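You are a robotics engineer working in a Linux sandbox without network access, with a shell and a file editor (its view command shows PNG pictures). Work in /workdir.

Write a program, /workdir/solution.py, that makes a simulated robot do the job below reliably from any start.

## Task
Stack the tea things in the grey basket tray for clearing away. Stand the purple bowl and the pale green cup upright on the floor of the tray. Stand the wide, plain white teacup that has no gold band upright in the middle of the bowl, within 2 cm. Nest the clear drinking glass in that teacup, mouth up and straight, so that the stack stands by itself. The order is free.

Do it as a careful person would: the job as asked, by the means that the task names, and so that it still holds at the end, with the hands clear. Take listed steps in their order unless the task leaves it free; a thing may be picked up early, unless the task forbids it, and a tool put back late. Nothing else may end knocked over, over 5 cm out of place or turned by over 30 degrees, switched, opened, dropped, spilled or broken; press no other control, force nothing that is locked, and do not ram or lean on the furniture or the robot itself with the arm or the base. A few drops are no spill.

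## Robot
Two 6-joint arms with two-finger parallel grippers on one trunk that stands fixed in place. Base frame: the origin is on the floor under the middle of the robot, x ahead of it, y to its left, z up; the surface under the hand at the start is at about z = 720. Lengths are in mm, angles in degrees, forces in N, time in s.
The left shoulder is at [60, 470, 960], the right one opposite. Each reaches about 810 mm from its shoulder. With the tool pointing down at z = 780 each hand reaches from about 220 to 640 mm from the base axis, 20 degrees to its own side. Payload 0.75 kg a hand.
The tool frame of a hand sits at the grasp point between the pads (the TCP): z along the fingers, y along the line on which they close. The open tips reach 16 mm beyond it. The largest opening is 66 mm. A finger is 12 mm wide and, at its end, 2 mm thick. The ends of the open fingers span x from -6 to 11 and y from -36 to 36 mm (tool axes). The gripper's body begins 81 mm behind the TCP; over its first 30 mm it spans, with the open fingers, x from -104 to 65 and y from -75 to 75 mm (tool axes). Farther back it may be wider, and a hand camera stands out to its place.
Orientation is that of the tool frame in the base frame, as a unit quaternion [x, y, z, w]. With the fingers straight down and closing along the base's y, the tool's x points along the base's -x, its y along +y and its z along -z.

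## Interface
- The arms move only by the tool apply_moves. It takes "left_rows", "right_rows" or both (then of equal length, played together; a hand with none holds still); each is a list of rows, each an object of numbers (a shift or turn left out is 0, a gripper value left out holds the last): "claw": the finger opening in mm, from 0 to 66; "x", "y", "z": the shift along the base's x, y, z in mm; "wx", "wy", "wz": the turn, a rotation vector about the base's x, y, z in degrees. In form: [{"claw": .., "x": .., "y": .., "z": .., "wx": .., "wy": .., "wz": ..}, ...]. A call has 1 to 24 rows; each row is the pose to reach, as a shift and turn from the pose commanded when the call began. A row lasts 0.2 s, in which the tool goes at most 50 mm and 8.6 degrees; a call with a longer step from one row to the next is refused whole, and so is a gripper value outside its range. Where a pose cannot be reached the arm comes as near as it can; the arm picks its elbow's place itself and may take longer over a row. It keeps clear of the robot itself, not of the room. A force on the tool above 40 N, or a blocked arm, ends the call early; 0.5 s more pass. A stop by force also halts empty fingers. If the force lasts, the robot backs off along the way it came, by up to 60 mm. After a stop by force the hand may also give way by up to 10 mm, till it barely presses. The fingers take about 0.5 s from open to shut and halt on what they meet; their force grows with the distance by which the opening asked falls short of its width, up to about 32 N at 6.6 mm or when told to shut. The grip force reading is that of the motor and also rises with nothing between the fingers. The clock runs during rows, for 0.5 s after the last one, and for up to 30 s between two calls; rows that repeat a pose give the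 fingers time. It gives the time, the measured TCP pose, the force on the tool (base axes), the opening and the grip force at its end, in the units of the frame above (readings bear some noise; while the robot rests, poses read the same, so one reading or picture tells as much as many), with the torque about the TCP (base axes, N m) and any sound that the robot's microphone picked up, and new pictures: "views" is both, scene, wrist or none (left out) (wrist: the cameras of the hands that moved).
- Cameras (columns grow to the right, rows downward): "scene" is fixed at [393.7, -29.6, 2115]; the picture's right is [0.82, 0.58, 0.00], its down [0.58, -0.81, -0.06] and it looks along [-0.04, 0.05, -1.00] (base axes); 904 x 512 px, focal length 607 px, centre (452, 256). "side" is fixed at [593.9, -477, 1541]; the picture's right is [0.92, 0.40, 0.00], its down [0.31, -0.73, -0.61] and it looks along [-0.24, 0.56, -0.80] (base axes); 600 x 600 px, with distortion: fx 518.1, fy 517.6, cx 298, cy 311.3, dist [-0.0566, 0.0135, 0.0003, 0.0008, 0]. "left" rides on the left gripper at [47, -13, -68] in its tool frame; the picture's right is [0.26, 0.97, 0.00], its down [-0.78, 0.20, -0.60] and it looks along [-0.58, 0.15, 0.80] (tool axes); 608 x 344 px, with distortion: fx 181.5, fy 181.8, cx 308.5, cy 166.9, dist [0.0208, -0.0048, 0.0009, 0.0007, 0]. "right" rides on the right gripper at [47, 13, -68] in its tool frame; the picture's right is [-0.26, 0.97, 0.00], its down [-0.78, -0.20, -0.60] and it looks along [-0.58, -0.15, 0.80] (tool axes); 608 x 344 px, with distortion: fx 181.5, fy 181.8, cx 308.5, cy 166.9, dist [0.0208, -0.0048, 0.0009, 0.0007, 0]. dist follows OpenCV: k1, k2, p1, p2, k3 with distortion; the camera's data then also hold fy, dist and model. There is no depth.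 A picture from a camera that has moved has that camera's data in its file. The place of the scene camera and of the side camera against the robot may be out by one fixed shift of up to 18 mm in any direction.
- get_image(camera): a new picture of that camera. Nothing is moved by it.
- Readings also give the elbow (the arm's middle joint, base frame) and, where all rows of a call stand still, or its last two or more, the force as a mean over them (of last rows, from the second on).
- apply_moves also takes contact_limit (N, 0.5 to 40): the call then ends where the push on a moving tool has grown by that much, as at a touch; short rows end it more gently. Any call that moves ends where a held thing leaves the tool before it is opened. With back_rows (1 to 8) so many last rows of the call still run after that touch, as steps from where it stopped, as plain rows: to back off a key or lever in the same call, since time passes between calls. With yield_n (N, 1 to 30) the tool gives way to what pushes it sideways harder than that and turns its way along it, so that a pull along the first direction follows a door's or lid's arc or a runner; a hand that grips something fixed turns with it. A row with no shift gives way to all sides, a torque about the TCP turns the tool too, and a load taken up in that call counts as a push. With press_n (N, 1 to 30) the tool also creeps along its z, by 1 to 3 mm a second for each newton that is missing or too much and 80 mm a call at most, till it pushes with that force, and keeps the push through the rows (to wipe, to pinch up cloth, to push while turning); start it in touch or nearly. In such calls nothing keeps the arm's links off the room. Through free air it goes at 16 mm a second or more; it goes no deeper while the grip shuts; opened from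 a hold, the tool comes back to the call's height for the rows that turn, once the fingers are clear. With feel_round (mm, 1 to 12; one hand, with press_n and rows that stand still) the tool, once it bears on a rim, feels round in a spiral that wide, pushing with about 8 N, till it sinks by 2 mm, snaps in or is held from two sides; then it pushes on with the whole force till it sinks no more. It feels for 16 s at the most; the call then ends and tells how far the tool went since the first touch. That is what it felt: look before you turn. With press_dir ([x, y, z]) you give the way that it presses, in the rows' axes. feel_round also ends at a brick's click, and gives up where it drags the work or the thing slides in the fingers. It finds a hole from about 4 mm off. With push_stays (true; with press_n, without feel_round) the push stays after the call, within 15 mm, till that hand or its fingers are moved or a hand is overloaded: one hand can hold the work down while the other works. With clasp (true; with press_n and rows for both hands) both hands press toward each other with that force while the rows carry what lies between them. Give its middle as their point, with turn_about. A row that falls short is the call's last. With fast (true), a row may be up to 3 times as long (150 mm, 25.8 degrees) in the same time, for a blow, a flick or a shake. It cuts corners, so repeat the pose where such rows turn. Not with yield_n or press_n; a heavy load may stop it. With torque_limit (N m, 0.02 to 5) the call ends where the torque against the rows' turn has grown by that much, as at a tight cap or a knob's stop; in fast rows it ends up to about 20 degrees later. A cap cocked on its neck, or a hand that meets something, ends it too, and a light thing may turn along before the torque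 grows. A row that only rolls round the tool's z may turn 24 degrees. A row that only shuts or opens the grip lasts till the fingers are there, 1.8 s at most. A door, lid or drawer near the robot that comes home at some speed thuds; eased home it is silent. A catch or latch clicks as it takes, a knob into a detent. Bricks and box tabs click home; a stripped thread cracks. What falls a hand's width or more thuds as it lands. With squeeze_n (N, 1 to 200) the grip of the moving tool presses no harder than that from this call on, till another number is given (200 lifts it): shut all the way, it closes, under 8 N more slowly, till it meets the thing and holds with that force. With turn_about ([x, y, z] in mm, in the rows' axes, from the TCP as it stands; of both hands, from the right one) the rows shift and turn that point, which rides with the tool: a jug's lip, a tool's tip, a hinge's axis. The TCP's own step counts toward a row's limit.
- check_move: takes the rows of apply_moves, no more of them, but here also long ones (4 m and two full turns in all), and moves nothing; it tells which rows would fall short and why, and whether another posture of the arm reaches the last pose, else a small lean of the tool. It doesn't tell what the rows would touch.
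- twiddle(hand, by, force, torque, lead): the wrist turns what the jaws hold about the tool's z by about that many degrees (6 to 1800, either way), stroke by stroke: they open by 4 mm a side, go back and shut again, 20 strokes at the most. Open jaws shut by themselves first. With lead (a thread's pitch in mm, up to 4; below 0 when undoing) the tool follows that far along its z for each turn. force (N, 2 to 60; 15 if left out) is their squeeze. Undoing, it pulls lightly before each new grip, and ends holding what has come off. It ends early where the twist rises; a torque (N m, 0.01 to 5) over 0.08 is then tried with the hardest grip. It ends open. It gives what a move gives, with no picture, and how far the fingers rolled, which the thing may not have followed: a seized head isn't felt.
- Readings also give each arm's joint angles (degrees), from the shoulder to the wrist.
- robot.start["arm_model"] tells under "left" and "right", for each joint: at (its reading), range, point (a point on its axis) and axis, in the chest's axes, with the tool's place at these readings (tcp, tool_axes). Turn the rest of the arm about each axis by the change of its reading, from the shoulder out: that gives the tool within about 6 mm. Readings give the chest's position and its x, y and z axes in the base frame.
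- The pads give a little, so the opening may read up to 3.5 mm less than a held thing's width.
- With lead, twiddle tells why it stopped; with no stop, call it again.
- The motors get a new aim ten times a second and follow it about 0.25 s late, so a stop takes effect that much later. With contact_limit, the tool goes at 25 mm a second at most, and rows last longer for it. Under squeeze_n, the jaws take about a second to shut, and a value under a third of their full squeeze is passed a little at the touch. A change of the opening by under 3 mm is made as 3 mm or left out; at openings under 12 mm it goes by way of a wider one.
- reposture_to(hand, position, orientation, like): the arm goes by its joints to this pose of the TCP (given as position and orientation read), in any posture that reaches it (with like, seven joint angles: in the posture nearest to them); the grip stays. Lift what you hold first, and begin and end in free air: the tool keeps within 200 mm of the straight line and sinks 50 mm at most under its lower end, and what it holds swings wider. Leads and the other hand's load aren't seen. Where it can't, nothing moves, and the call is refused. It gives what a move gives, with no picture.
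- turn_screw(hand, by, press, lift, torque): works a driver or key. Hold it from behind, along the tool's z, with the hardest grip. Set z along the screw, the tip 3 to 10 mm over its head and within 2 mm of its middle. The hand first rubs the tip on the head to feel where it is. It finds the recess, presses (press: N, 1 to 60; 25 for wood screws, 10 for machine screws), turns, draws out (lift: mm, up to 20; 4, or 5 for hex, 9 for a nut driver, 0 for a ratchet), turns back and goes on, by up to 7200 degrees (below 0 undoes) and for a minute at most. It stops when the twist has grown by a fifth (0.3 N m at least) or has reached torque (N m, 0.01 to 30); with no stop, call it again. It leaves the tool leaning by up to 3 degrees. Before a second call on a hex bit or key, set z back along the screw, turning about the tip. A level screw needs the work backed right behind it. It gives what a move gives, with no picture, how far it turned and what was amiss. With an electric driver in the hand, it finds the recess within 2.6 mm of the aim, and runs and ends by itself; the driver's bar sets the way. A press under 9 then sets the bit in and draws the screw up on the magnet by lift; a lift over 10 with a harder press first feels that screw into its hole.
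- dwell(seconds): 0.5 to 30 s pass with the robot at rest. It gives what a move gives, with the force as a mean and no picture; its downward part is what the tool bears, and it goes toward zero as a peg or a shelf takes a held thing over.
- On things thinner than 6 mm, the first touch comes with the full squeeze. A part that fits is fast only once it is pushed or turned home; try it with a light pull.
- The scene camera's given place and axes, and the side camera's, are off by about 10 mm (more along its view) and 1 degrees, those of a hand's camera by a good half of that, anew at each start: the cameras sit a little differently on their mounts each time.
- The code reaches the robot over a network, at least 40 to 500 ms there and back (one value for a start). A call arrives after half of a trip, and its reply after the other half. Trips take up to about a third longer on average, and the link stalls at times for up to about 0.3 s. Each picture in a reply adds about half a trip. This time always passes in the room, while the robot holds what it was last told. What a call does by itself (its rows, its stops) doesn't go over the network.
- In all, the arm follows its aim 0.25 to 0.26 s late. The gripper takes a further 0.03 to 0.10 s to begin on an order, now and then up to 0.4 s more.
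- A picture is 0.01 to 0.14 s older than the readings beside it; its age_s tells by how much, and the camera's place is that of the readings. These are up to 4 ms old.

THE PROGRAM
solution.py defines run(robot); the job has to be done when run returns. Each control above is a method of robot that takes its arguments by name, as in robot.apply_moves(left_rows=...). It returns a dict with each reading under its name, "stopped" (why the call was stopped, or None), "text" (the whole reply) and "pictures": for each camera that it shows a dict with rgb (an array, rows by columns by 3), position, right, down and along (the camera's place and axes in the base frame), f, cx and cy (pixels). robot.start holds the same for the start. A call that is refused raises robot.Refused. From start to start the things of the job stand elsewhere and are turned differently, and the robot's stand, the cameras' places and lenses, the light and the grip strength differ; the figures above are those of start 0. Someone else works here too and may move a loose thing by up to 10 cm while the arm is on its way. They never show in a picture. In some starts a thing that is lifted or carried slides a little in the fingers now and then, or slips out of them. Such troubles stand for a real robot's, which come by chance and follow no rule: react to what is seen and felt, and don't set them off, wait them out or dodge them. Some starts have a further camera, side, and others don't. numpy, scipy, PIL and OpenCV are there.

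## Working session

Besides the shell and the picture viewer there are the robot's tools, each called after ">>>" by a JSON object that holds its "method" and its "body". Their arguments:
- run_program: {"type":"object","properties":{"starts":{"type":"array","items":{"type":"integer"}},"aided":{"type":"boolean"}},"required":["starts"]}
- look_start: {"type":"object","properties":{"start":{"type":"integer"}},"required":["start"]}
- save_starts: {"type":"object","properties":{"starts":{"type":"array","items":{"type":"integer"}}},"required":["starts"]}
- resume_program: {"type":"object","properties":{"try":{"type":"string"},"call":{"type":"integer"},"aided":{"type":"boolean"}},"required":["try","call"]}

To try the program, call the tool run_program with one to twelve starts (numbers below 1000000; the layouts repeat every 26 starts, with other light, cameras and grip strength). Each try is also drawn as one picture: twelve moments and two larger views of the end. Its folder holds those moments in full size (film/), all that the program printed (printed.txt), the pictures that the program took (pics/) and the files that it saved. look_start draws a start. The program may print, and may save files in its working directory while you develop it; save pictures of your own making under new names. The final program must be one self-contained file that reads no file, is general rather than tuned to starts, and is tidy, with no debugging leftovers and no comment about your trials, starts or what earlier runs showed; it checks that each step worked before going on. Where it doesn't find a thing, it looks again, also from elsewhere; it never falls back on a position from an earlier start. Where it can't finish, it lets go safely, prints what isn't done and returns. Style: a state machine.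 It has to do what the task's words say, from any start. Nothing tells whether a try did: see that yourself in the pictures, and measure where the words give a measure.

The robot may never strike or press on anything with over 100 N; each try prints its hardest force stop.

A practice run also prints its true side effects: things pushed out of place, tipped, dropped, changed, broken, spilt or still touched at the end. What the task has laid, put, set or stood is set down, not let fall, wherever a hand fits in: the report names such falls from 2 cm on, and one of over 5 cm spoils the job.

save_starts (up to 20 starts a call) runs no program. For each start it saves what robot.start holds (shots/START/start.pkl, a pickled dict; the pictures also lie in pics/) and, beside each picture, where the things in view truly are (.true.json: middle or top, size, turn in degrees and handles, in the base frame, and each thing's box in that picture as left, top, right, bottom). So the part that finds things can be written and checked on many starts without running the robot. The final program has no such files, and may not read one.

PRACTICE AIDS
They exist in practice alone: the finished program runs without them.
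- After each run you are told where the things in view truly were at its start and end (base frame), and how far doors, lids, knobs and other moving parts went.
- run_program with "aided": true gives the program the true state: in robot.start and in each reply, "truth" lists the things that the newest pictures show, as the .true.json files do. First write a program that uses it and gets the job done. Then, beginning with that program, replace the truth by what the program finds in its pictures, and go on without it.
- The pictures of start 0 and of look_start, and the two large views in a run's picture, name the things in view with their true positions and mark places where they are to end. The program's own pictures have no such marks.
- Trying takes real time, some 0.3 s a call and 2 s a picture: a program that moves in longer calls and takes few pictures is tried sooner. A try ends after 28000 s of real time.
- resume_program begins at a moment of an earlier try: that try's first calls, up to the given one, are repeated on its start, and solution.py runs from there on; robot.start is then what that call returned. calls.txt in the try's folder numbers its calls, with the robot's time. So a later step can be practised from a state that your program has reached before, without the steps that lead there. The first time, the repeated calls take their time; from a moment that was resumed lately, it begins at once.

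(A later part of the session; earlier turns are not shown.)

```bash
cd /workdir && cat src/p7_plan.py src/p8_job.py; cat mk.py devtools.py replay.py ov.py
```

```text
# ---------------------------------------------------------------- planning

BASES = {"bowl": "tray", "cup": "tray", "teacup": "bowl", "glass": "teacup"}
CLAW_TO_TAKE = {"bowl": 40, "cup": 28, "teacup": 30, "glass": 30}
CLAW_TO_LEAVE = {"bowl": 32, "cup": 24, "teacup": 20, "glass": 30}


def tightness(gap, wanted=12):
    return np.inf if gap < 0.5 else 14 * max(0, 1 - gap / wanted) ** 2


def hand_cost(world, arm, name, tool, claw):
    """What speaks against a pose of the hand at a thing, and against the way down to it."""
    strain = arm.strain(tool)
    if strain == np.inf:
        return strain
    hand = tool.out(hand_points(claw))
    return strain + tightness(min(world.room(hand - tool.R[:, 2] * back, name) for back in (0, 20)))


def spot_in_tray(world, name):
    """The place on the tray's floor, in the tray's frame, with the most room within easy reach."""
    shape, tray, options = SHAPES[name], world.pose("tray"), []
    shoulders = [arm.shoulder for arm in world.arms.values()]
    for x in np.arange(-70, 71, 7):
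        for y in np.arange(-112, 113, 7):
            spot = np.array([x, y, SHAPES["tray"].seat])
            place = tray.out(spot)
            gaps = [(118 - abs(x) - shape.radius_at(30)), (158 - abs(y) - shape.radius_at(30))]
            gaps += [np.linalg.norm((place - pose.p)[:2]) - other.radius - shape.radius
                     for other, pose in world.others(name, "tray") if world.inside(pose.p, "tray")]
            reaches = [np.linalg.norm((place - shoulder)[:2]) for shoulder in shoulders]
            if name == "bowl":
                cost = max(0, max(reaches) - 540) / 12 + max(0, 56 - abs(y)) + abs(x) / 40
            else:
                cost = max(0, min(np.linalg.norm(world.pose(name).p - shoulder) * 1e3 + reach
                                  for shoulder, reach in zip(shoulders, reaches)) % 1e3 - 520) / 20
            options.append((cost + sum(tightness(gap, 25 if name == "bowl" else 45) for gap in gaps), spot))
    return min(options, key=lambda option: option[0])[1]


def goal_pose(world, name, spot, yaw):
    """Where a thing is to stand; the teacup goes a little off the middle, to give its handle room."""
    base = BASES[name]
    place = world.pose(base).out(spot if base == "tray" else UP * SHAPES[base].seat)
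    return Pose(place - heading(yaw) * 6.5 * (name == "teacup"), turn(UP * yaw))


def plan_placing(world, arm, name, spot, grip):
    """The cost and the yaw of the best way to set down a thing that is held by this grip."""
    shape, options = SHAPES[name], []
    spin = arm.joints_for(world.pose(name) @ grip)
    for yaw in range(0, 360, 15):
        goal = goal_pose(world, name, spot, yaw)
        cost = hand_cost(world, arm, name, goal @ grip, CLAW_TO_LEAVE[name])
        if cost < np.inf:
            if name == "cup":
                cost += tightness(world.room(goal.out(shape.handle_points), name) - 5)
            if spin is not None:
                cost += abs(arm.joints_for(goal @ grip)[5] - spin[5]) / 100
        options.append((cost, yaw))
    return min(options)


def plan_taking(world, name, spot):
    """The arm and the grip with which a thing is best taken up and set down."""
    shape, pose, options = SHAPES[name], world.pose(name), []
    for arm in world.arms.values():
        for azimuth in range(0, 360, 20):
            for flip in (-1, 1):
                grip = shape.grip(azimuth, flip)
                cost = hand_cost(world, arm, name, pose @ grip, CLAW_TO_TAKE[name])
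                cost += tightness(shape.gap(grip.out(hand_points(CLAW_TO_TAKE[name])), wall=False), 20)
                cost += np.linalg.norm(pose.p - arm.shoulder) / 100
                options.append((cost, arm, grip))
    best = (np.inf, None, None)
    for cost, arm, grip in sorted(options, key=lambda option: option[0])[:16]:
        if cost < best[0]:
            total = cost + plan_placing(world, arm, name, spot, grip)[0]
            best = min(best, (total, arm, grip), key=lambda option: option[0])
    if best[1] is None:
        raise Trouble("no grip on the %s will do" % shape.label)
    return best[1:]


def carry_height(world, name, start, end):
    """How high a thing's foot has to be to pass over all that is near the straight way."""
    way = between(start, end, 30)
    tops = [pose.p[2] + shape.height for shape, pose in world.others(name)
            if shape.spread(pose.into(way)).min() < shape.radius + SHAPES[name].radius + 55]
    return max(tops + [TABLE_Z + 50]) + 22


def in_place(world, name):
    """Whether a thing stands upright where the task wants it."""
    base = BASES[name]
    if not {name, base} <= world.known:
        return False
    pose, frame = world.pose(name), world.pose(base)
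    foot = frame.into(pose.p)
    if pose.tilt() > 6 or abs(foot[2] - SHAPES[base].seat) > 6:
        return False
    if base != "tray":
        return np.linalg.norm(foot[:2]) < {"teacup": 15, "glass": 9}[name]
    in_bowl = name == "cup" and world.inside(pose.p, "bowl")
    return world.inside(pose.p, "tray") and not in_bowl


# ------------------------------------------------------- the state machine

class Job:
    """Each state is a method that does one step, checks it and gives the next state."""

    ATTEMPTS = 6

    def __init__(self, robot):
        self.robot, self.world = robot, World(robot)
        self.attempts = dict.fromkeys(BASES, 0)
        self.troubles, self.views = 0, []
        self.name = self.arm = self.grip = self.spot = self.yaw = self.held = self.origin = None

    def run(self):
        state = self.survey
        while state is not None:
            try:
                state = state()
            except (Trouble, self.robot.Refused) as trouble:
                print("%s: %s" % (state.__name__, trouble))
                self.troubles += 1
                state = self.recover if self.troubles < 25 else None
        for name in BASES:
            if not in_place(self.world, name):
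                print("Not done: the %s is not in its place." % SHAPES[name].label)

    # Looking

    def look(self):
        """A picture from the working hand; gives the standing things that it confirms."""
        world = self.world
        view = world.view(self.arm.name)
        standing = [name for name in SHAPES if self.held is None or name != self.name]
        near = [name for name in standing if np.linalg.norm((world.pose(name).p - view.tool.p)[:2]) < 330]
        if self.held is not None:
            world.put(self.name, view.tool @ self.held)
        seen = world.observe(view, near)
        if self.held is not None:
            self.held = world.fit_held(view, self.name, self.held) or self.held
        self.views = [view]
        return seen

    def look_at(self, name):
        self.world.loosen(name, 3)
        if name not in self.look():
            self.world.mistaken.append(self.world.pose(name).p)
            self.world.known.discard(name)
            raise Trouble("the %s is not where it was" % SHAPES[name].label)

    def hunt(self, name):
        """Look for a thing from the hands, all over the table."""
        world = self.world
        for x, y in ((400, 260), (400, 0), (560, 200), (330, 420)):
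            for arm in world.arms.values():
                arm.go(arm.lookout(np.array([x, y * HANDS[arm.name], TABLE_Z]), 360, 0, 15), claw=20)
                view = world.view(arm.name)
                world.observe(view, SHAPES)
                arm.park()
                if world.locate(name, [view]):
                    return True
        return False

    def check_grip(self):
        if not 1.0 < self.arm.opening() < 9.0:
            self.held = None
            self.world.known.discard(self.name)
            raise Trouble("the %s is not in the fingers" % SHAPES[self.name].label)

    def bring(self, pose, speed, within=np.inf):
        """Move the held thing to a pose."""
        self.arm.go(pose @ self.held.inverse(), speed, within, about=self.held.p)
        self.check_grip()

    def goal(self):
        return goal_pose(self.world, self.name, self.spot, self.yaw)

    # States

    def survey(self):
        world = self.world
        for arm in world.arms.values():
            arm.park()
        if not any(world.locate("tray", [world.view(camera)]) for camera in world.fixed) and not self.hunt("tray"):
            return None
        world.loosen("tray", 20)
        return self.calibrate

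    def calibrate(self):
        world = self.world
        for arm in world.arms.values():
            good = 0
            for place in ((340, 0, 0), (230, -35, 10), (260, 110, 25), (280, 55, 10), (300, -60, 20), (250, 0, -10)):
                arm.go(arm.lookout(world.pose("tray").p, *place), claw=52)
                view = world.view(arm.name)
                world.fit_fingers(view)
                if world.observe(view, ["tray"]):
                    world.note_grey(view)
                    self.views.append(view)
                    good += 1
                if good == 4:
                    break
            arm.park()
            if good < 3:
                raise Trouble("the %s hand's camera does not make out the tray" % arm.name)
        return self.choose

    def choose(self):
        world, seen = self.world, set()
        for arm in world.arms.values():
            arm.park()
        for view in self.views:
            view.place(world.belief)
        for camera in world.fixed:
            view = world.view(camera)
            confirmed = world.observe(view, SHAPES)
            if "tray" in confirmed:
                world.note_grey(view)
            if confirmed:
                self.views.append(view)
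            seen |= confirmed
        for name in SHAPES:
            if name not in seen and not (name in BASES and in_place(world, name)):
                world.locate(name, self.views)
        for name, base in BASES.items():
            ready = base == "tray" or in_place(world, base)
            if ready and not in_place(world, name) and self.attempts[name] < self.ATTEMPTS:
                self.name = name
                self.attempts[name] += 1
                for wanted in (base, name):
                    if wanted not in world.known and not self.hunt(wanted):
                        self.attempts[name] += 2
                        raise Trouble("the %s is nowhere to be seen" % SHAPES[wanted].label)
                return self.approach
        return None

    def approach(self):
        world, name = self.world, self.name
        self.spot = spot_in_tray(world, name) if BASES[name] == "tray" else None
        self.arm, self.grip = plan_taking(world, name, self.spot)
        self.arm.go((world.pose(name) @ self.grip).at_height(930), claw=CLAW_TO_TAKE[name])
        self.look_at(name)
        for back in (70, 38):
            self.arm.go(world.pose(name) @ self.grip @ Pose(-UP * back), 20, within=3)
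            self.look_at(name)
        return self.take

    def take(self):
        world, name, arm = self.world, self.name, self.arm
        arm.go(world.pose(name) @ self.grip, 8)
        self.look_at(name)
        if np.linalg.norm(arm.pose().error_to(world.pose(name) @ self.grip)[:3] * [1, 1, 0.6]) > 2:
            arm.go(world.pose(name) @ self.grip, 8, within=2)
        self.origin = world.pose(name)
        arm.grip(0)
        self.held = self.grip.inverse()
        self.check_grip()
        return self.lift

    def lift(self):
        self.arm.go(self.arm.pose().shifted(UP * 25), 7)
        self.check_grip()
        self.look()
        return self.carry

    def carry(self):
        world, name = self.world, self.name
        cost, self.yaw = plan_placing(world, self.arm, name, self.spot, self.held.inverse())
        if cost == np.inf:
            raise Trouble("there is no way to set the %s down" % SHAPES[name].label)
        here = self.arm.pose() @ self.held
        height = carry_height(world, name, here.p, self.goal().p)
        self.bring(Pose(here.p, turn(UP * here.numbers()[5])).at_height(height), 14)
        self.bring(self.goal().at_height(height), 18)
        self.look_at(BASES[name])
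        return self.lower

    def lower(self):
        base = BASES[self.name]
        for height in (SHAPES[base].height + 8, 35, 12):
            self.bring(self.goal().shifted(UP * height), 10, within=2)
            self.look()
        return self.set_down

    def set_down(self):
        arm = self.arm
        for depth in (5, 10, 15):
            goal = self.goal()
            stopped = arm.move(goal.shifted(-UP * depth) @ self.held.inverse(), 4)
            self.check_grip()
            height = (arm.pose() @ self.held).p[2] - goal.p[2]
            if height > 6:
                raise Trouble("the %s rests on something" % SHAPES[self.name].label)
            if stopped or height > 3 - depth:
                break
        return self.release

    def release(self):
        world, name, arm = self.world, self.name, self.arm
        pose = arm.pose() @ self.held
        arm.grip(CLAW_TO_LEAVE[name])
        self.held = None
        base = BASES[name]
        pose = Pose(pose.p, turn(UP * pose.numbers()[5])).at_height(self.goal().p[2])
        world.put(name, pose, [2, 2, 1.5, 3, 3, 0] if base != "tray" else [3, 3, 1, 0.5, 0.5, 0])
        arm.go(arm.pose() @ Pose(-UP * 45), 8)
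        return self.check

    def check(self):
        name, arm = self.name, self.arm
        self.look_at(name)
        arm.go(arm.pose().shifted(UP * 50), 20)
        self.look()
        if not in_place(self.world, name):
            raise Trouble("the %s does not stand as it should" % SHAPES[name].label)
        return self.choose

    def recover(self):
        arm = self.arm
        if arm is None:
            return self.survey
        if self.held is not None:
            return None
        arm.grip(CLAW_TO_LEAVE[self.name])
        arm.go(arm.pose() @ Pose(-UP * 40), 10)
        arm.rise(960)
        self.look()
        return self.choose


def run(robot):
    Job(robot).run()
import sys,glob
src=''.join(open(f).read() for f in sorted(glob.glob('/workdir/src/p*.py')))
extra=''.join(open(f).read() for f in sys.argv[1:])
open('/workdir/lib.py','w').write(src)
open('/workdir/solution.py','w').write(src+extra)


# ---- dev
import pickle, time
np.set_printoptions(precision=1, suppress=True, linewidth=200)
TRACE=[]; OVER=[]; REC=[None]
def tr(*a): TRACE.append('%3d '%(len(REC[0].log)-1)+' '.join(str(x) for x in a))
class Rec:
    def __init__(s, robot):
        s.r=robot; s.start=robot.start; s.Refused=robot.Refused; s.log=[('start',{},robot.start)]; s.truth={}; s.note(robot.start); REC[0]=s
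    def note(s,r):
        for o in r.get('truth') or []:
            k={'purple plastic bowl':'bowl','teacup':'teacup','gold-banded cup':'cup','drinking glass':'glass','grey basket tray':'tray'}.get(o['name'])
            if k and 'centre' in o and not (k=='cup' and o['centre'][0]>680): s.truth[k]=o
    def __getattr__(s,name):
        f=getattr(s.r,name)
        def call(**kw):
            try: r=f(**kw)
            except s.Refused as e: s.log.append((name,kw,str(e))); raise
            s.log.append((name,kw,{k:v for k,v in r.items() if k!='arm_model'})); s.note(r); return r
        return call
    def t(s,k):
        o=s.truth.get(k)
        if not o: return ''
        p=np.r_[o['centre'][:2],o['foot_top_z'][0]]-{'teacup':12.5,'cup':14.5}.get(k,0)*heading(o['yaw'])
        return 'TRUE %s tilt %s yaw %s'%(p,o['tilt'],o['yaw'])
def hook(cls,name,after):
    f=getattr(cls,name)
    def g(s,*a,**k):
        r=f(s,*a,**k); after(s,r,*a,**k); return r
    g.__name__=name; setattr(cls,name,g)
def on_move(s,r,pose,speed=32,*a,**k):
    tr('  move',s.name,pose.p,'v',speed,'err',pose.error_to(s.pose()),'F',np.array(s.world.reply[s.name+'_wrist_force']),'w',s.opening(),'elb %.0f j6 %.0f lead %.1f'%(s.joints()[2],s.joints()[5],s.lead),r or '')
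hook(Arm,'move',on_move)
_fit=fit
def fit(belief,models,**k):
    r=_fit(belief,models,**k); m=models()
    if m:
        v=next(iter(m.values()))[0].view; pts=[]
        for n,(e,_) in m.items():
            o,st=e.find(3); pts.append(np.c_[e.pixels,(np.abs(o)<1.3)&(st>3)])
        OVER.append((v.index,v.name,np.vstack(pts).astype(np.float32)))
        tr('  fit#%d'%(len(OVER)-1),v.name,' '.join('%s %d/%.2f'%(n,x.count,x.support) for n,x in r.items()))
    return r
def on_view(s,r,camera): r.index=len(REC[0].log)-1
hook(World,'view',on_view)
hook(World,'locate',lambda s,r,name,views: tr(' locate',name,len(views),r,s.belief[name],REC[0].t(name)))
hook(World,'fit_held',lambda s,r,view,name,held: tr(' held',name,None if r is None else (held.inverse()@r).numbers(),s.belief[name],REC[0].t(name)))
hook(Job,'look_at',lambda s,r,name: tr(' at',name,s.world.belief[name],REC[0].t(name)))
def state(name):
    f=getattr(Job,name)
    def g(s):
        tr('==',name,s.name,'cpu %.0f'%time.process_time())
        try: r=f(s)
        except Exception as e: tr('!! TROUBLE',name,e); raise
        if name=='calibrate': tr([(s.world.belief[h+' joints'],s.world.belief[h+' mount']) for h in HANDS])
        if name in('release','take','set_down'): tr(' w',s.arm.opening(),REC[0].t(s.name))
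        return r
    g.__name__=name; setattr(Job,name,g)
for n in 'survey calibrate choose approach take lift carry lower set_down release check recover put_back finish'.split():
    if hasattr(Job,n): state(n)
def run(robot):
    robot=Rec(robot)
    try: Job(robot).run()
    finally:
        open('trace.txt','w').write('\n'.join(TRACE)+'\n'); pickle.dump(OVER,open('over.pkl','wb')); pickle.dump(robot.log,open('log.pkl','wb'))
import sys,pickle,glob,os
sys.path.insert(0,'/workdir')
import solution as S
class Done(BaseException): pass
class Fake:
    class Refused(Exception): pass
    def __init__(s,d): s.log=pickle.load(open(d+'/log.pkl','rb')); s.start=s.log[0][2]; s.i=0
    def __getattr__(s,name):
        def call(**kw):
            s.i+=1
            if s.i>=len(s.log) or s.log[s.i][0]!=name: raise Done()
            if isinstance(s.log[s.i][2],str): raise s.Refused(s.log[s.i][2])
            return s.log[s.i][2]
        return call
def rundir(a): return sorted(glob.glob('/workdir/runs/%s*'%a))[-1]
if __name__=='__main__':
    f=Fake(rundir(sys.argv[1])); os.makedirs('/workdir/runs/rep',exist_ok=True); os.chdir('/workdir/runs/rep')
    try: S.run(f)
    except Done: print('diverged/ended at',f.i,'of',len(f.log))
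import sys,pickle,glob,numpy as np,cv2
from mont import mont
d=sorted(glob.glob('/workdir/runs/%s*'%sys.argv[1]))[-1]; L=pickle.load(open(d+'/log.pkl','rb')); O=pickle.load(open(d+'/over.pkl','rb'))
cols=int(sys.argv[2]); sc=float(sys.argv[3]); ims=[]
for a in sys.argv[4:]:
    ks=[int(k) for k in a.split('+')]; i,c,_=O[ks[0]]
    im=((L[i][2]['pictures'][c]['rgb'][...,::-1]/255.)**.7*255).astype(np.uint8); im=cv2.resize(im,None,fx=sc,fy=sc,interpolation=cv2.INTER_CUBIC)
    for k in ks:
        for u,v,h in O[k][2]: cv2.circle(im,(int((u+.5)*sc),int((v+.5)*sc)),1,(0,255,0) if h else (0,0,255),-1)
    ims.append(im)
mont(ims,'/workdir/v/a.png',cols,1,sys.argv[4:])
```

```bash
cd /workdir && ls runs; ls runs/011*; cat runs/011*/trace.txt | cut -c1-190 | head -150
```

```text
002_start1
003_start0
003_start3
003_start4
003_start5
003_start7
004_start1
005_start1
006_start1
006_start2
007_start1
007_start2
007_start3
010_start0
011_start0
rep
calls.txt
film
film.png
log.pkl
over.pkl
pics
printed.txt
solution.py
trace.txt
  0 == survey None cpu 0
  1   move left [ 270.  450. 1040.] v 32 err [-0.9  0.4  5.1 -0.9 -0.1 -0. ] F [11.1 -3.   7.3] w 66.0 elb 120 j6 4 lead -0.5 
  2   move right [ 270. -450. 1040.] v 32 err [-0.9  0.4  7.7  0.8 -0.6  0.1] F [11.3  3.   2.4] w 66.0 elb 120 j6 5 lead -0.1 
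  3   fit#0 scene tray 136/1.00
  3  locate tray 1 True [458.3 -30.6 720.    0.    0.   89.2] TRUE [441. -38. 720.] tilt 0 yaw -91.0
  3 == calibrate None cpu 2
  4   move left [388.3  57.4 992. ] v 32 err [  1.    1.8 -12.8   0.8   0.9   0.6] F [-17.2  23.1  -8.4] w 52.0 elb 48 j6 0 lead 0.4 
  5   fit#1 left -1 42/0.90 1 41/0.63
  5   fit#2 left tray 114/1.00
  6   move left [377.4  44.  874.8] v 32 err [-3.2  2.5 -6.8  0.6  1.2 -0.2] F [-11.1  17.    0.7] w 52.0 elb 51 j6 -35 lead 0.8 
  7   fit#3 left -1 42/0.95 1 41/1.00
  7   fit#4 left tray 183/1.00
  9   move left [434.6  23.8 898.5] v 32 err [ -1.9   0.  -27.7   2.    3.2  -1.3] F [ 26.9 -24.9  -0.8] w 52.0 elb 42 j6 94 lead -1.2 
 10   fit#5 left -1 42/0.98 1 41/0.83
 10   fit#6 left tray 83/1.00
 11   move left [365.6  39.8 924.8] v 32 err [ 2.9  0.8  5.2 -0.6  1.5  0.2] F [  8.5 -10.9  -2.4] w 52.0 elb 48 j6 50 lead -1.2 
 12   fit#7 left -1 42/1.00 1 41/0.39
 12   fit#8 left tray 125/1.00
 13   move left [ 270.  450. 1040.] v 32 err [ 0.7 -3.  13.3 -1.2 -0.8 -0.7] F [11.8 -3.3  5.9] w 52.0 elb 118 j6 2 lead -0.3 
 14   move right [389.  -94.8 992. ] v 32 err [  2.   -0.6 -12.   -0.3   0.7  -0.3] F [-13.7 -15.7  -5.2] w 52.0 elb 62 j6 -0 lead 0.3 
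 15   fit#9 right -1 44/0.66 1 48/0.83
 15   fit#10 right tray 112/1.00
 16   move right [410.8 -73.  874.8] v 32 err [-2.2 -4.5 -7.8 -0.8  1.2 -0.2] F [-15.5 -19.7  -1.5] w 52.0 elb 52 j6 -32 lead 0.8 
 17   fit#11 right -1 44/0.52 1 48/0.98
 17   fit#12 right tray 147/0.97
 19   move right [458.8 -72.3 898.5] v 32 err [-0.2  5.5 -4.9 -3.2  1.3  1.4] F [23.4 18.4 -1.6] w 52.0 elb 49 j6 96 lead -1.2 
 20   fit#13 right -1 44/0.43 1 49/0.00
 20   fit#14 right tray 121/1.00
 21   move right [401.7 -66.2 924.8] v 32 err [ 1.9 -0.6  2.7  0.9  1.5 -0.4] F [22.2 21.4  1.6] w 52.0 elb 48 j6 53 lead -1.1 
 22   fit#15 right -1 44/0.45 1 49/0.22
 22   fit#16 right tray 110/1.00
 23   move right [ 270. -450. 1040.] v 32 err [ 1.9  4.  15.4  1.2 -0.7  0.6] F [10.3  2.8  4.3] w 52.0 elb 117 j6 5 lead -0.6 
 23 [(array([-1.3, -0.2,  0.2,  2.4,  1.5,  2.5]), array([ 4.1, -0.4, -3.5, -0.4, -0.2, -0. ])), (array([-0.1, -0.2,  0.3,  0.3, -0.2, -0.5]), array([-2. , -4.2, -0.8, -0.3,  0.4,  0. ]))]
 23 == choose None cpu 2
 24   fit#17 scene tray 136/1.00
 25   fit#18 side tray 167/0.97
 25   fit#19 left bowl 0/0.00
 25   fit#20 left bowl 0/0.00
 25   fit#21 left bowl 0/0.00
 25   fit#22 left bowl 86/1.00
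 25   fit#23 right bowl 0/0.00
 25   fit#24 right bowl 9/0.67
 25   fit#25 right bowl 0/0.00
 25   fit#26 right bowl 0/0.00
 25   fit#27 scene bowl 63/1.00
 25   fit#28 side bowl 49/1.00
 25  locate bowl 10 True [320.8 320.7 720.1   0.    0.   -0. ] TRUE [323. 320. 720.] tilt 0 yaw -24.0
 25   fit#29 left teacup 48/0.96
 25   fit#30 left teacup 44/0.89
 25   fit#31 left teacup 58/0.91
 25   fit#32 left teacup 11/0.82
 25   fit#33 right teacup 16/0.88
 25   fit#34 right teacup 35/0.71
 25   fit#35 right teacup 0/0.00
 25   fit#36 right teacup 30/1.00
 25   fit#37 scene teacup 29/1.00
 25   fit#38 side teacup 34/0.94
 25  locate teacup 10 True [518.6 191.8 720.1   0.    0.  -92. ] TRUE [520.  190.5 720. ] tilt 0 yaw -90.0
 25   fit#39 left cup 0/0.00
 25   fit#40 left cup 32/1.00
 25   fit#41 left cup 0/0.00
 25   fit#42 left cup 40/1.00
 25   fit#43 right cup 35/0.97
 25   fit#44 right cup 0/0.00
 25   fit#45 right cup 25/0.92
 25   fit#46 right cup 21/0.95
 25   fit#47 scene cup 24/0.71
 25   fit#48 side cup 39/0.92
 25  locate cup 10 True [ 433.7 -288.9  720.1    0.     0.   -88. ] TRUE [ 435.  -289.5  720. ] tilt 0 yaw -90.0
 25   fit#49 left glass 1/1.00
 25   fit#50 left glass 28/0.71
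 25   fit#51 left glass 0/0.00
 25   fit#52 left glass 1/1.00
 25   fit#53 right glass 0/0.00
 25   fit#54 right glass 0/0.00
 25   fit#55 right glass 0/0.00
 25   fit#56 right glass 168/0.65
 25   fit#57 scene glass 61/0.64
 25   fit#58 side glass 99/0.48
 25  locate glass 10 True [ 319.3 -289.4  720.    -0.    -0.     0. ] TRUE [ 320. -290.  720.] tilt 0 yaw -90.0
 25 == approach bowl cpu 5
 27   move left [396.1 290.7 930. ] v 32 err [-3.8  5.  -9.2  0.5  1.8  0.7] F [-14.6   9.4  -2.7] w 40.0 elb 94 j6 -85 lead 0.1 
 28   fit#59 left bowl 86/1.00 teacup 39/1.00
 28  at bowl [319.3 321.  720.1   0.   -0.   -0. ] TRUE [323. 320. 720.] tilt 0 yaw -24.0
 29   move left [409.4 285.6 855.3] v 20 err [ 0.7 -3.5 -1.1  0.2  0.6 -0.4] F [ 3.2 -1.4  6.1] w 40.0 elb 95 j6 -86 lead 0.1 
 30   move left [409.4 285.6 855.3] v 20 err [-1.1 -0.3 -5.8  0.3  0.4 -0.3] F [15.2 -8.9 -3.3] w 40.0 elb 96 j6 -86 lead -1.0 
 31   fit#60 left tray 66/0.91 bowl 91/1.00 teacup 36/1.00
 31  at bowl [319.3 320.2 720.1   0.   -0.   -0. ] TRUE [323. 320. 720.] tilt 0 yaw -24.0
 32   move left [402.6 287.2 824.2] v 20 err [-0.8  0.5 -1.3  0.1  0.2 -0. ] F [ 4.1 -2.1  5.2] w 40.0 elb 99 j6 -86 lead 0.9 
 33   fit#61 left tray 52/0.77 bowl 100/1.00 teacup 38/1.00
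 33  at bowl [319.4 320.2 720.1   0.   -0.   -0. ] TRUE [323. 320. 720.] tilt 0 yaw -24.0
 33 == take bowl cpu 6
 34   move left [394.7 290.2 787.1] v 8 err [ 0.8  1.1  0.   0.1 -0.1  0.1] F [ 3.5 -2.6  5.1] w 40.0 elb 102 j6 -86 lead 1.0 
 35   fit#62 left bowl 80/1.00 teacup 47/1.00
 35  at bowl [319.5 320.4 720.1   0.   -0.   -0. ] TRUE [323. 320. 720.] tilt 0 yaw -24.0
 36  w 4.8 TRUE [328. 328. 720.] tilt 0 yaw -31.0
 36 == lift bowl cpu 6
 37   move left [394.2 292.  811.9] v 7 err [-2.4  0.7 -4.3 -0.1  0.5 -0.5] F [ -2.1   0.1 -10.9] w 3.6 elb 102 j6 -86 lead -1.0 
 38   fit#63 left teacup 69/1.00
 38   fit#64 left bowl 85/1.00
 38  held bowl [10.7  2.8 -6.6 -1.5 -4.9 -3.9] [326.4 325.5 734.7  -1.2  -4.3  -4. ] TRUE [327. 326. 726.] tilt 5 yaw -29.0
 38 == carry bowl cpu 6
 39   move left [397.  290.8 876.4] v 14 err [ 3.  -0.4 -1.4  0.2  0.2 -0.1] F [ -2.1   0.4 -10.1] w 3.6 elb 93 j6 -87 lead -1.0 
 41   move left [424.5  46.6 876.4] v 18 err [-0.8  3.9 -8.1  3.2  0.6 -0.1] F [-11.2  10.8   0.9] w 3.6 elb 58 j6 6 lead -0.6 
 42   fit#65 left tray 48/1.00 teacup 96/0.98
 42   fit#66 left bowl 88/1.00
 42  held bowl [-0.1 -0.7 -0.   0.3 -0.2  0.7] [375.5  -9.  798.8   3.4   0.9  75.6] TRUE [377. -11. 791.] tilt 4 yaw 50.0
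 42  at tray [439.8 -38.2 719.9  -0.    0.   89.6] TRUE [441. -38. 720.] tilt 0 yaw -91.0
 42 == lower bowl cpu 6
 43   move left [424.4  45.9 865.3] v 10 err [-1.3 -3.2 -5.3  0.6  0.2  0.4] F [ 10.9 -11.1  -1. ] w 3.6 elb 60 j6 4 lead -1.2 
 44   move left [424.4  45.9 865.3] v 10 err [-0.7  1.2 -7.7  0.4  0.5 -0.1] F [ 21.  -20.4  -3.3] w 3.6 elb 61 j6 3 lead -1.2 
 45   move left [424.4  45.9 865.3] v 10 err [-1.9  2.1 -4.4  0.5  0.7 -0.3] F [ 0.1 -0.7 -9.1] w 3.6 elb 61 j6 3 lead -1.2 
 46   fit#67 left tray 50/1.00 teacup 84/0.98
 46   fit#68 left bowl 86/1.00
 46  held bowl [ 0.7 -0.8  0.3 -0.1 -0.1  0.2] [374.9 -13.6 794.1   0.6   0.6  74.9] TRUE [376. -14. 792.] tilt 1 yaw 49.0
 47   move left [423.8  45.2 824.3] v 10 err [ 3.   1.   5.2 -0.3 -0.7  0.5] F [ 2.9 -3.7  4.6] w 3.6 elb 64 j6 1 lead 1.2 
 48   move left [423.8  45.2 824.3] v 10 err [-0.6  1.8 -2.9  0.1  0.1  0.1] F [-10.7  11.    1.7] w 3.6 elb 64 j6 1 lead 1.2 
 49   move left [423.8  45.2 824.3] v 10 err [-0.1 -0.4 -2.6  0.1  0.2 -0.1] F [-1.4  3.5  2.6] w 3.6 elb 63 j6 1 lead 0.8 
 50   fit#69 left tray 52/1.00 teacup 73/0.95
 50   fit#70 left bowl 86/1.00
 50  held bowl [-0.4 -0.   0.3  0.1  0.   0.2] [376.6 -17.3 755.5   0.1   0.3  75.1] TRUE [378. -17. 754.] tilt 0 yaw 49.0
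 51   move left [424.3  45.2 801. ] v 10 err [-0.4 -1.2 -0.1 -0.2  0.2 -0.2] F [ 4.7 -5.   4.4] w 3.6 elb 64 j6 -0 lead 1.0 
 52   fit#71 left tray 57/1.00 teacup 68/0.85
 52   fit#72 left bowl 86/1.00
 52  held bowl [ 0.3  0.3 -0.8  0.  -0.1 -0.3] [376.3 -17.9 734.2   0.    0.1  74.5] TRUE [377. -17. 734.] tilt 0 yaw 49.0
 52 == set_down bowl cpu 6
 53   move left [424.1  45.2 784.7] v 4 err [-0.6 -0.9  5.  -0.2 -0.1 -0.1] F [ 2.6 -1.  11.2] w 3.6 elb 65 j6 -1 lead 1.2 
 53  w 3.6 TRUE [378. -18. 723.] tilt 0 yaw 49.0
 53 == release bowl cpu 6
 55   move left [429.9  57.3 826.6] v 8 err [-0.5 -0.2 -3.4 -0.   0.2 -0.1] F [ 9.7 -9.9 -7.6] w 31.6 elb 65 j6 -1 lead -1.2 
 55  w 31.6 TRUE [378. -18. 723.] tilt 0 yaw 49.0
 55 == check bowl cpu 6
 56   fit#73 left tray 112/1.00 bowl 95/1.00 teacup 54/0.96
 56  at bowl [376.4 -18.7 722.6  -0.1  -0.1  74.9] TRUE [378. -18. 723.] tilt 0 yaw 49.0
 57   move left [429.4  57.  872.7] v 20 err [-0.4  0.9 -0.9  0.3  0.1 -0.1] F [-1.5  1.7 -9.6] w 31.6 elb 62 j6 2 lead -1.2 
 58   fit#74 left tray 104/1.00 bowl 87/1.00 teacup 77/0.95
 58 == choose bowl cpu 6
 59   move left [429.   57.7 890. ] v 20 err [-0.3 -0.4  0.2 -0.1  0.2 -0.2] F [-1.5  1.3 -8.2] w 31.6 elb 60 j6 3 lead -1.2 
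 61   move left [ 270.  450. 1040.] v 32 err [ 6.2 -3.3 19.  -0.3 -2.4 -0.4] F [ 9.6 -2.9  3.6] w 31.6 elb 117 j6 3 lead -0.4 
 62   fit#75 scene tray 136/1.00 bowl 64/1.00 teacup 31/1.00 cup 26/0.69 glass 60/0.73
 63   fit#76 side tray 167/0.97 bowl 68/1.00 teacup 35/0.97 cup 39/0.92 glass 99/0.58
 63 == approach cup cpu 7
 64   move right [ 435.7 -259.   930. ] v 32 err [ -2.6  -5.6 -13.2  -0.7   1.5   0. ] F [-11.6  -7.7  -0.6] w 28.0 elb 92 j6 28 lead 0.0 
 65   fit#77 right tray 30/1.00 bowl 21/1.00 cup 50/0.86 glass 0/0.00
 65  at cup [ 433.9 -289.7  720.2   -0.    -0.   -88. ] TRUE [ 435.  -289.5  720. ] tilt 0 yaw -90.0
 66   move right [ 435.1 -256.9  853.7] v 20 err [ 3.5  2.8 -2.6 -0.4  0.5  0.1] F [2.  0.  6.1] w 28.0 elb 95 j6 29 lead -0.3 
 67   move right [ 435.1 -256.9  853.7] v 20 err [-3.2 -0.7 -9.8 -0.6  1.1  0.1] F [11.4  7.3 -4.1] w 28.0 elb 97 j6 29 lead -1.0 
 68   move right [ 435.1 -256.9  853.7] v 20 err [-1.  -0.1 -0.5 -0.1 -0.1 -0. ] F [13.1  7.7 -5.1] w 28.0 elb 97 j6 29 lead -0.9 
 69   fit#78 right tray 31/1.00 bowl 7/0.71 cup 57/0.88 glass 0/0.00
 69  at cup [ 433.8 -289.2  720.3   -0.    -0.   -88. ] TRUE [ 435.  -289.5  720. ] tilt 0 yaw -90.0
```

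```bash
cd /workdir && cat runs/011*/trace.txt | cut -c1-190 | tail -n +151 | grep -v "fit#"; cat runs/011*/printed.txt
```

```text
 70   move right [ 435.  -257.   821.8] v 20 err [-0.2  0.1  2.1 -0.  -0.2 -0. ] F [1.6 1.8 5.1] w 28.0 elb 99 j6 29 lead 1.1 
 71  at cup [ 433.7 -289.3  720.3   -0.    -0.   -88. ] TRUE [ 435.  -289.5  720. ] tilt 0 yaw -90.0
 71 == take cup cpu 8
 72   move right [ 435.  -257.7  783.8] v 8 err [-3.3 -0.2 -0.3  0.1  0.3  0.2] F [1.3 2.1 5.7] w 28.0 elb 100 j6 29 lead 1.1 
 73  at cup [ 434.2 -289.3  720.4    0.    -0.   -88. ] TRUE [ 435.  -289.5  720. ] tilt 0 yaw -90.0
 74   move right [ 435.4 -257.8  783.9] v 8 err [-1.4 -1.2 -1.6  0.2 -0.  -0.1] F [-5.8 -1.5  5.4] w 28.0 elb 100 j6 29 lead 1.1 
 75  w 3.6 TRUE [ 434.  -290.5  720. ] tilt 1 yaw -94.0
 75 == lift cup cpu 8
 76   move right [ 434.4 -259.4  806.9] v 7 err [ 1.1  0.4 -4.4 -0.1  0.5 -0.4] F [ -0.9   0.9 -11. ] w 3.6 elb 99 j6 29 lead -1.1 
 77  held cup [-0.9 -0.2  1.7  0.5  1.1 -0.6] [ 433.4 -290.2  741.5    0.8   -0.1  -88.9] TRUE [ 434.3 -290.6  740. ] tilt 1 yaw -95.0
 77 == carry cup cpu 8
 78   move right [ 435.6 -258.4  910.5] v 14 err [ 1.4 -0.9 -1.4  0.1 -0.1 -0. ] F [  1.6  -0.6 -10.6] w 3.6 elb 92 j6 29 lead -1.0 
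 80   move right [493.5 -95.  910.5] v 18 err [  3.1  -0.1 -10.6  -1.1   3.6  -0.2] F [-24.2 -19.7  -5. ] w 3.6 elb 31 j6 -80 lead -1.2 
 81  held cup [-2.7  1.  -1.7 -0.4  2.1  1.2] [519.5 -84.1 835.   -2.5   5.1  31. ] TRUE [523.8 -83.9 831. ] tilt 4 yaw 24.0
 81  at tray [438.2 -37.6 719.7  -0.    0.   89.6] TRUE [441. -38. 720.] tilt 0 yaw -91.0
 81 == lower cup cpu 8
 82   move right [493.7 -94.  859.9] v 10 err [ -4.6  -2.8 -23.5  -1.6   1.9   0.3] F [23.1 20.2 -5. ] w 3.6 elb 52 j6 -78 lead -1.2 
 83   move right [493.7 -94.  859.9] v 10 err [-1.5  0.  -4.1 -0.2  0.3 -0.1] F [ 6.9  6.1 -7.3] w 3.6 elb 52 j6 -78 lead -1.2 
 84   move right [493.7 -94.  859.9] v 10 err [ 0.6  1.9  2.1  0.4 -0.4  0. ] F [22.  19.9 -3.7] w 3.6 elb 51 j6 -78 lead -1.1 
 85  held cup [ 0.3 -0.4  1.4 -0.2 -0.3 -0.2] [523.7 -78.2 801.7   0.4  -0.7  29.9] TRUE [524.7 -79.7 800. ] tilt 2 yaw 23.0
 86   move right [493.9 -93.8 818.2] v 10 err [-0.7 -0.5  5.1  0.  -0.6  0. ] F [1.8 1.2 5. ] w 3.6 elb 55 j6 -78 lead 1.2 
 87   move right [493.9 -93.8 818.2] v 10 err [-2.  -1.2 -1.9 -0.1  0.1  0.1] F [-9.2 -6.4  2.8] w 3.6 elb 55 j6 -78 lead 1.2 
 88   move right [493.9 -93.8 818.2] v 10 err [ 0.6 -0.2 -2.2 -0.1  0.1  0. ] F [-20.3 -16.3   0.3] w 3.6 elb 54 j6 -78 lead 0.9 
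 89  held cup [-0.2  0.2 -0.6 -0.   0.2  0.2] [522.3 -80.3 754.6  -0.2   0.3  30.3] TRUE [522.7 -81.7 754. ] tilt 1 yaw 23.0
 90   move right [494.2 -94.1 795.8] v 10 err [ 0.2 -0.2 -0.6 -0.2  0.4  0.1] F [2.5 2.3 3.3] w 3.6 elb 55 j6 -78 lead 0.8 
 91  held cup [-0.  -0.3 -0.1 -0.  -0.  -0.3] [522.4 -80.8 733.9  -0.3   0.4  29.8] TRUE [522.7 -81.7 734. ] tilt 1 yaw 23.0
 91 == set_down cup cpu 8
 92   move right [494.2 -94.  778.9] v 4 err [ 1.3  0.6  5.3  0.3 -0.2 -0.3] F [ 9.   8.4 12.8] w 3.6 elb 56 j6 -78 lead 1.2 
 92  w 3.6 TRUE [523.7 -80.7 722. ] tilt 2 yaw 23.0
 92 == release cup cpu 8
 94   move right [492.4 -95.7 829.5] v 8 err [ 0.  -1.8 -9.4 -0.   0.1  0.1] F [13.4 12.4 -6. ] w 23.6 elb 56 j6 -78 lead -1.2 
 94  w 23.6 TRUE [524.7 -80.7 723. ] tilt 0 yaw 23.0
 94 == check cup cpu 8
 95  at cup [522.8 -80.7 723.2  -0.    0.   29.7] TRUE [524.7 -80.7 723. ] tilt 0 yaw 23.0
 96   move right [492.  -98.  869.8] v 20 err [-1.3 -0.8 -3.1 -0.3  0.4 -0.1] F [ 0.3  0.7 -8.6] w 23.6 elb 53 j6 -78 lead -1.2 
 97 == choose cup cpu 9
 98   move right [490.7 -98.6 890. ] v 20 err [ 1.2  1.   0.2 -0.  -0.  -0. ] F [ 1.3  0.3 -8. ] w 23.6 elb 49 j6 -78 lead -1.2 
100   move right [ 270. -450. 1040.] v 32 err [ 3.9  5.5 20.  -2.3 -0.4  0.7] F [9.1 3.4 3. ] w 23.6 elb 116 j6 9 lead -0.8 
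102 == approach teacup cpu 9
103   move left [482.6 169.1 930. ] v 32 err [ -2.    2.2 -14.8   0.5   1.7   0.2] F [-17.7  16.6  -4.5] w 31.6 elb 67 j6 -27 lead -0.1 
104  at teacup [516.5 189.9 720.1   0.   -0.  -92. ] TRUE [520.  190.5 720. ] tilt 0 yaw -90.0
105   move left [476.  165.7 845.8] v 20 err [ 1.3  0.1 -8.1  0.8  0.5 -0.2] F [ 3.8 -2.8  4.8] w 31.6 elb 74 j6 -25 lead -0.3 
106   move left [476.  165.7 845.8] v 20 err [ -2.4   2.1 -13.8   1.2   0.9  -0.3] F [ 19.3 -15.   -4. ] w 31.6 elb 75 j6 -24 lead -1.2 
107   move left [476.  165.7 845.8] v 20 err [-2.  -0.9 -1.1 -0.1  0.2 -0.1] F [ 14.7 -13.5  -4.6] w 31.6 elb 75 j6 -25 lead -1.1 
108  at teacup [516.5 189.6 720.1   0.   -0.  -92. ] TRUE [520.  190.5 720. ] tilt 0 yaw -90.0
109   move left [478.5 166.7 814. ] v 20 err [-1.6 -1.5  1.8 -0.2  0.  -0.3] F [ 3.7 -3.2  5.3] w 31.6 elb 76 j6 -25 lead 1.2 
110  at teacup [516.5 189.6 720.2   0.   -0.  -92. ] TRUE [520.  190.5 720. ] tilt 0 yaw -90.0
110 == take teacup cpu 10
111   move left [481.4 168.2 776.1] v 8 err [-2.2  3.2 -2.6  0.3  0.4  0. ] F [-8.8  6.9  5.1] w 31.6 elb 77 j6 -24 lead 1.2 
112  at teacup [516.4 189.4 720.2   0.   -0.  -92. ] TRUE [520.  190.5 720. ] tilt 0 yaw -90.0
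113   move left [481.3 168.1 776.1] v 8 err [-0.4  1.7 -2.   0.1  0.2  0.4] F [-9.4  8.   2.8] w 31.6 elb 76 j6 -24 lead 1.0 
114  w 2.4 TRUE [519.6 190.5 719. ] tilt 1 yaw -88.0
114 == lift teacup cpu 10
115   move left [482.1 169.9 800.1] v 7 err [-2.1  0.7 -5.9  0.1  0.4  0.3] F [ -0.3   0.4 -10. ] w 2.4 elb 76 j6 -24 lead -1.2 
116  held teacup [ 2.5 -0.6 -0.4 -1.2 -1.2 -1.3] [514.1 190.6 738.   -0.7   1.6 -92.7] TRUE [517.6 191.5 735. ] tilt 3 yaw -88.0
116 == carry teacup cpu 10
117   move left [478.7 170.2 877.8] v 14 err [ 3.9 -2.2 -0.3  0.   0.5 -0.2] F [ -0.7   2.4 -11.9] w 2.4 elb 71 j6 -24 lead -1.1 
118   move left [338.4 -14.6 877.8] v 18 err [ 2.4  1.5  1.6 -0.3 -0.5  0.3] F [-11.7  25.7  -3.2] w 2.4 elb 56 j6 -28 lead 1.2 
119  held teacup [-0.1 -0.7 -0.6 -0.5 -0.1  0.3] [ 381.7   -9.8  824.    -0.3   -0.  -119.3] TRUE [383.3  -8.7 823. ] tilt 1 yaw -115.0
119  at bowl [375.6 -17.7 722.5  -0.1  -0.   74.9] TRUE [378. -18. 723.] tilt 0 yaw 49.0
119 == lower teacup cpu 11
120   move left [338.1 -14.1 868.1] v 10 err [ 0.8 -2.5  4.9 -0.5 -0.1 -0.1] F [ 2.6 -4.9  4.7] w 2.4 elb 56 j6 -28 lead 1.2 
121   move left [338.1 -14.1 868.1] v 10 err [-0.5 -0.2 -1.3 -0.1  0.1 -0.2] F [ 2.8 -5.3  5.3] w 2.4 elb 57 j6 -28 lead 1.2 
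122  held teacup [ 0.3 -0.   0.2  0.1 -0.1 -0.1] [ 378.3  -12.7  811.4   -0.2    0.  -120.3] TRUE [380.5 -11.8 811. ] tilt 1 yaw -116.0
123   move left [338.2 -13.9 816.8] v 10 err [-1.1  1.4  0.2  0.   0.1 -0. ] F [ 2.3 -6.   3.9] w 2.4 elb 61 j6 -27 lead 1.2 
124  held teacup [ 0.4  0.2 -0.1  0.1 -0.1 -0.3] [ 376.9  -10.8  761.3   -0.1    0.1 -120.4] TRUE [379.3 -10.7 760. ] tilt 1 yaw -115.0
125   move left [338.2 -14.  794. ] v 10 err [-1.3  0.7 -1.7  0.   0.2 -0.3] F [-0.2  1.1  2.6] w 2.4 elb 61 j6 -26 lead 1.2 
126  held teacup [-0.4 -0.2  0.3 -0.   0.1  0.4] [ 377.   -11.2  736.7    0.1    0.1 -119.9] TRUE [380.3 -10.7 736. ] tilt 1 yaw -115.0
126 == set_down teacup cpu 11
127   move left [338.2 -14.2 776.8] v 4 err [-0.2 -0.2  3.9 -0.2 -0.2  0.3] F [ 0.4 -2.7  5.8] w 2.4 elb 61 j6 -26 lead 1.2 
127  w 2.4 TRUE [381.3 -11.7 727. ] tilt 0 yaw -115.0
127 == release teacup cpu 11
129   move left [330.9 -14.5 823. ] v 8 err [ 2.9  2.9 -4.5  0.3  0.   0.1] F [-1.   2.4 -8.6] w 20.4 elb 61 j6 -26 lead -1.2 
129  w 20.4 TRUE [381.3 -11.7 727. ] tilt 0 yaw -115.0
129 == check teacup cpu 11
130  at teacup [ 378.   -12.   727.2    0.2   -0.7 -119.7] TRUE [381.3 -11.7 727. ] tilt 0 yaw -115.0
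131   move left [333.9 -11.7 868.8] v 20 err [ 2.  -3.   0.7  0.1 -0.1 -0.1] F [ 1.6 -1.4 -7.6] w 20.4 elb 56 j6 -27 lead -1.2 
132 == choose teacup cpu 11
133   move left [336.  -14.7 890. ] v 20 err [-0.  -0.8 -0.7 -0.   0.1 -0.2] F [ 0.8 -0.4 -7.9] w 20.4 elb 53 j6 -28 lead -1.2 
135   move left [ 270.  450. 1040.] v 32 err [-0.6 -2.2 22.1  1.2 -2.1  0.3] F [ 1.8 -2.5 -7.5] w 20.4 elb 117 j6 5 lead 0.6 
137 == approach glass cpu 12
138   move right [ 347.7 -268.9  930. ] v 32 err [-1.4 -5.7 -8.7 -1.2  1.9 -0.3] F [-8.9 -6.7  1.4] w 29.6 elb 107 j6 86 lead -0.4 
139  at glass [ 320.7 -290.   719.9    0.    -0.     0. ] TRUE [ 320. -290.  720.] tilt 0 yaw -90.0
140   move right [ 352.1 -266.8  888.2] v 20 err [ 3.1  1.2 -5.6 -0.1  0.4 -0.2] F [1.1 0.4 6. ] w 29.6 elb 110 j6 86 lead -0.3 
141   move right [ 352.1 -266.8  888.2] v 20 err [-1.2  0.5 -7.1 -0.8  0.8  0.2] F [11.2  7.2 -4. ] w 29.6 elb 110 j6 86 lead -0.9 
142   move right [ 352.1 -266.8  888.2] v 20 err [-1.2  0.5 -0.8 -0.5  0.3  0.2] F [ 5.9  4.4 -5.7] w 29.6 elb 110 j6 86 lead -0.9 
143  at glass [ 321.1 -289.8  719.9    0.    -0.     0. ] TRUE [ 320. -290.  720.] tilt 0 yaw -90.0
144   move right [ 350.4 -268.4  856.3] v 20 err [-1.2  0.4  2.   0.3 -0.2 -0.3] F [1.1 1.  4.8] w 29.6 elb 114 j6 86 lead 0.9 
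145  at glass [ 320.8 -288.8  719.9    0.    -0.     0. ] TRUE [ 320. -290.  720.] tilt 0 yaw -90.0
145 == take glass cpu 12
146   move right [ 347.5 -269.5  818.5] v 8 err [ 0.1  0.  -1.2  0.2  0.1  0.2] F [1.1 2.1 5.7] w 29.6 elb 116 j6 86 lead 0.8 
147  at glass [ 320.7 -288.7  720.     0.    -0.     0. ] TRUE [ 320. -290.  720.] tilt 0 yaw -90.0
148  w 3.6 TRUE [ 320. -290.  720.] tilt 0 yaw -91.0
148 == lift glass cpu 12
149   move right [ 347.5 -269.7  842.1] v 7 err [-2.6 -3.4 -4.7 -0.3  0.5 -0. ] F [ -0.3   1.9 -11.5] w 3.6 elb 115 j6 85 lead -0.9 
150  held glass [-1.5  3.   2.8  0.9  0.9 -1.4] [ 315.8 -290.   742.4    0.6    1.5   -1.1] TRUE [ 316. -294.  740.] tilt 0 yaw -91.0
150 == carry glass cpu 13
151   move right [ 342.5 -272.1  918.3] v 14 err [ 2.3  1.  -1.  -0.1  0.4 -0.5] F [  2.8   0.4 -10.5] w 3.6 elb 110 j6 87 lead -0.9 
153   move right [349.2   2.1 918.3] v 18 err [  1.2  -2.3 -10.   -1.1   2.6  -0. ] F [-12.5 -23.7  -5. ] w 4.0 elb 50 j6 -11 lead -1.0 
154  held glass [ 7.6 -5.9  1.9 -3.6 -3.7  0. ] [375.5  -7.7 813.5   3.9   1.4 119.7] TRUE [379. -16. 808.] tilt 3 yaw 30.0
154  at teacup [ 378.4  -11.9  727.4    0.1   -0.5 -119.7] TRUE [381.3 -11.7 727. ] tilt 0 yaw -115.0
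154 == lower glass cpu 13
155   move right [349.9   0.6 900.3] v 10 err [ -1.6  -1.8 -20.7  -1.6   1.4   0.2] F [-10.3 -19.8  -3. ] w 4.0 elb 45 j6 -11 lead -1.0 
156   move right [349.9   0.6 900.3] v 10 err [ -1.5  -1.  -20.9  -1.9   1.4   0.1] F [ 3.   3.7 -7.2] w 4.0 elb 44 j6 -11 lead -1.2 
157   move right [349.9   0.6 900.3] v 10 err [-0.1  0.6 -3.5 -0.4  0.1  0.1] F [ 2.9  4.4 -9.2] w 4.0 elb 44 j6 -10 lead -1.2 
158  held glass [-5.2  4.5  0.   2.5  2.8 -0.7] [376.9 -18.3 803.1  -4.1   0.7 119.4] TRUE [381. -16. 797.] tilt 4 yaw 30.0
159   move right [349.9   1.  867. ] v 10 err [-2.4 -0.8  1.8  0.1 -0.2 -0.1] F [13.6 25.8 -3.8] w 3.6 elb 57 j6 -10 lead -0.4 
160   move right [349.9   1.  867. ] v 10 err [-0.6 -1.4  1.2  0.3 -0.3 -0.3] F [-5.2 -7.5 -2.1] w 3.6 elb 57 j6 -10 lead 1.2 
161  held glass [-0.1  3.4 -1.9  1.8  0.2 -0.3] [375.1 -14.7 771.7  -0.7   1.2 119.4] TRUE [380. -14. 771.] tilt 1 yaw 31.0
162   move right [350.2   0.9 845.5] v 10 err [ 3.1  2.7  9.6  0.8 -0.3  0.1] F [1.5 3.  4.1] w 3.6 elb 59 j6 -10 lead 1.2 
163   move right [350.2   0.9 845.5] v 10 err [ 0.5 -1.6  0.9  0.2  0.1 -0. ] F [2.1 2.5 3.8] w 3.6 elb 61 j6 -10 lead 1.2 
164  held glass [-0.1  0.6  0.3  0.  -0.  -0.6] [378.3 -13.4 750.    0.2   0.2 119.3] TRUE [383. -14. 748.] tilt 1 yaw 32.0
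164 == set_down glass cpu 13
165   move right [350.3   1.  828.2] v 4 err [-1.1  1.   5.8  0.2 -0.2 -0.2] F [ -8.9 -15.3   6.3] w 3.6 elb 61 j6 -10 lead 1.2 
165  w 3.6 TRUE [382. -11. 737.] tilt 2 yaw 32.0
165 == release glass cpu 13
167   move right [344.5   2.2 878.8] v 8 err [ 1.3 -0.4 -7.1 -0.8  0.2  0.2] F [ 2.1  1.1 -7.7] w 29.6 elb 58 j6 -10 lead -1.2 
167  w 29.6 TRUE [382. -11. 737.] tilt 2 yaw 32.0
167 == check glass cpu 13
168  at glass [380.5 -12.3 736.9  -0.9   0.1 119.8] TRUE [382. -11. 737.] tilt 2 yaw 32.0
169   move right [345.5   2.  921.6] v 20 err [ 0.1  0.5 -0.8  0.1 -0.   0.2] F [ 0.6  0.8 -7.3] w 29.6 elb 52 j6 -11 lead -1.2 
170 == choose glass cpu 14
172   move right [ 270. -450. 1040.] v 32 err [ 0.3  4.  19.  -0.4 -2.2 -0.2] F [ 6.9  1.9 -0.2] w 29.6 elb 118 j6 7 lead 0.6 
```

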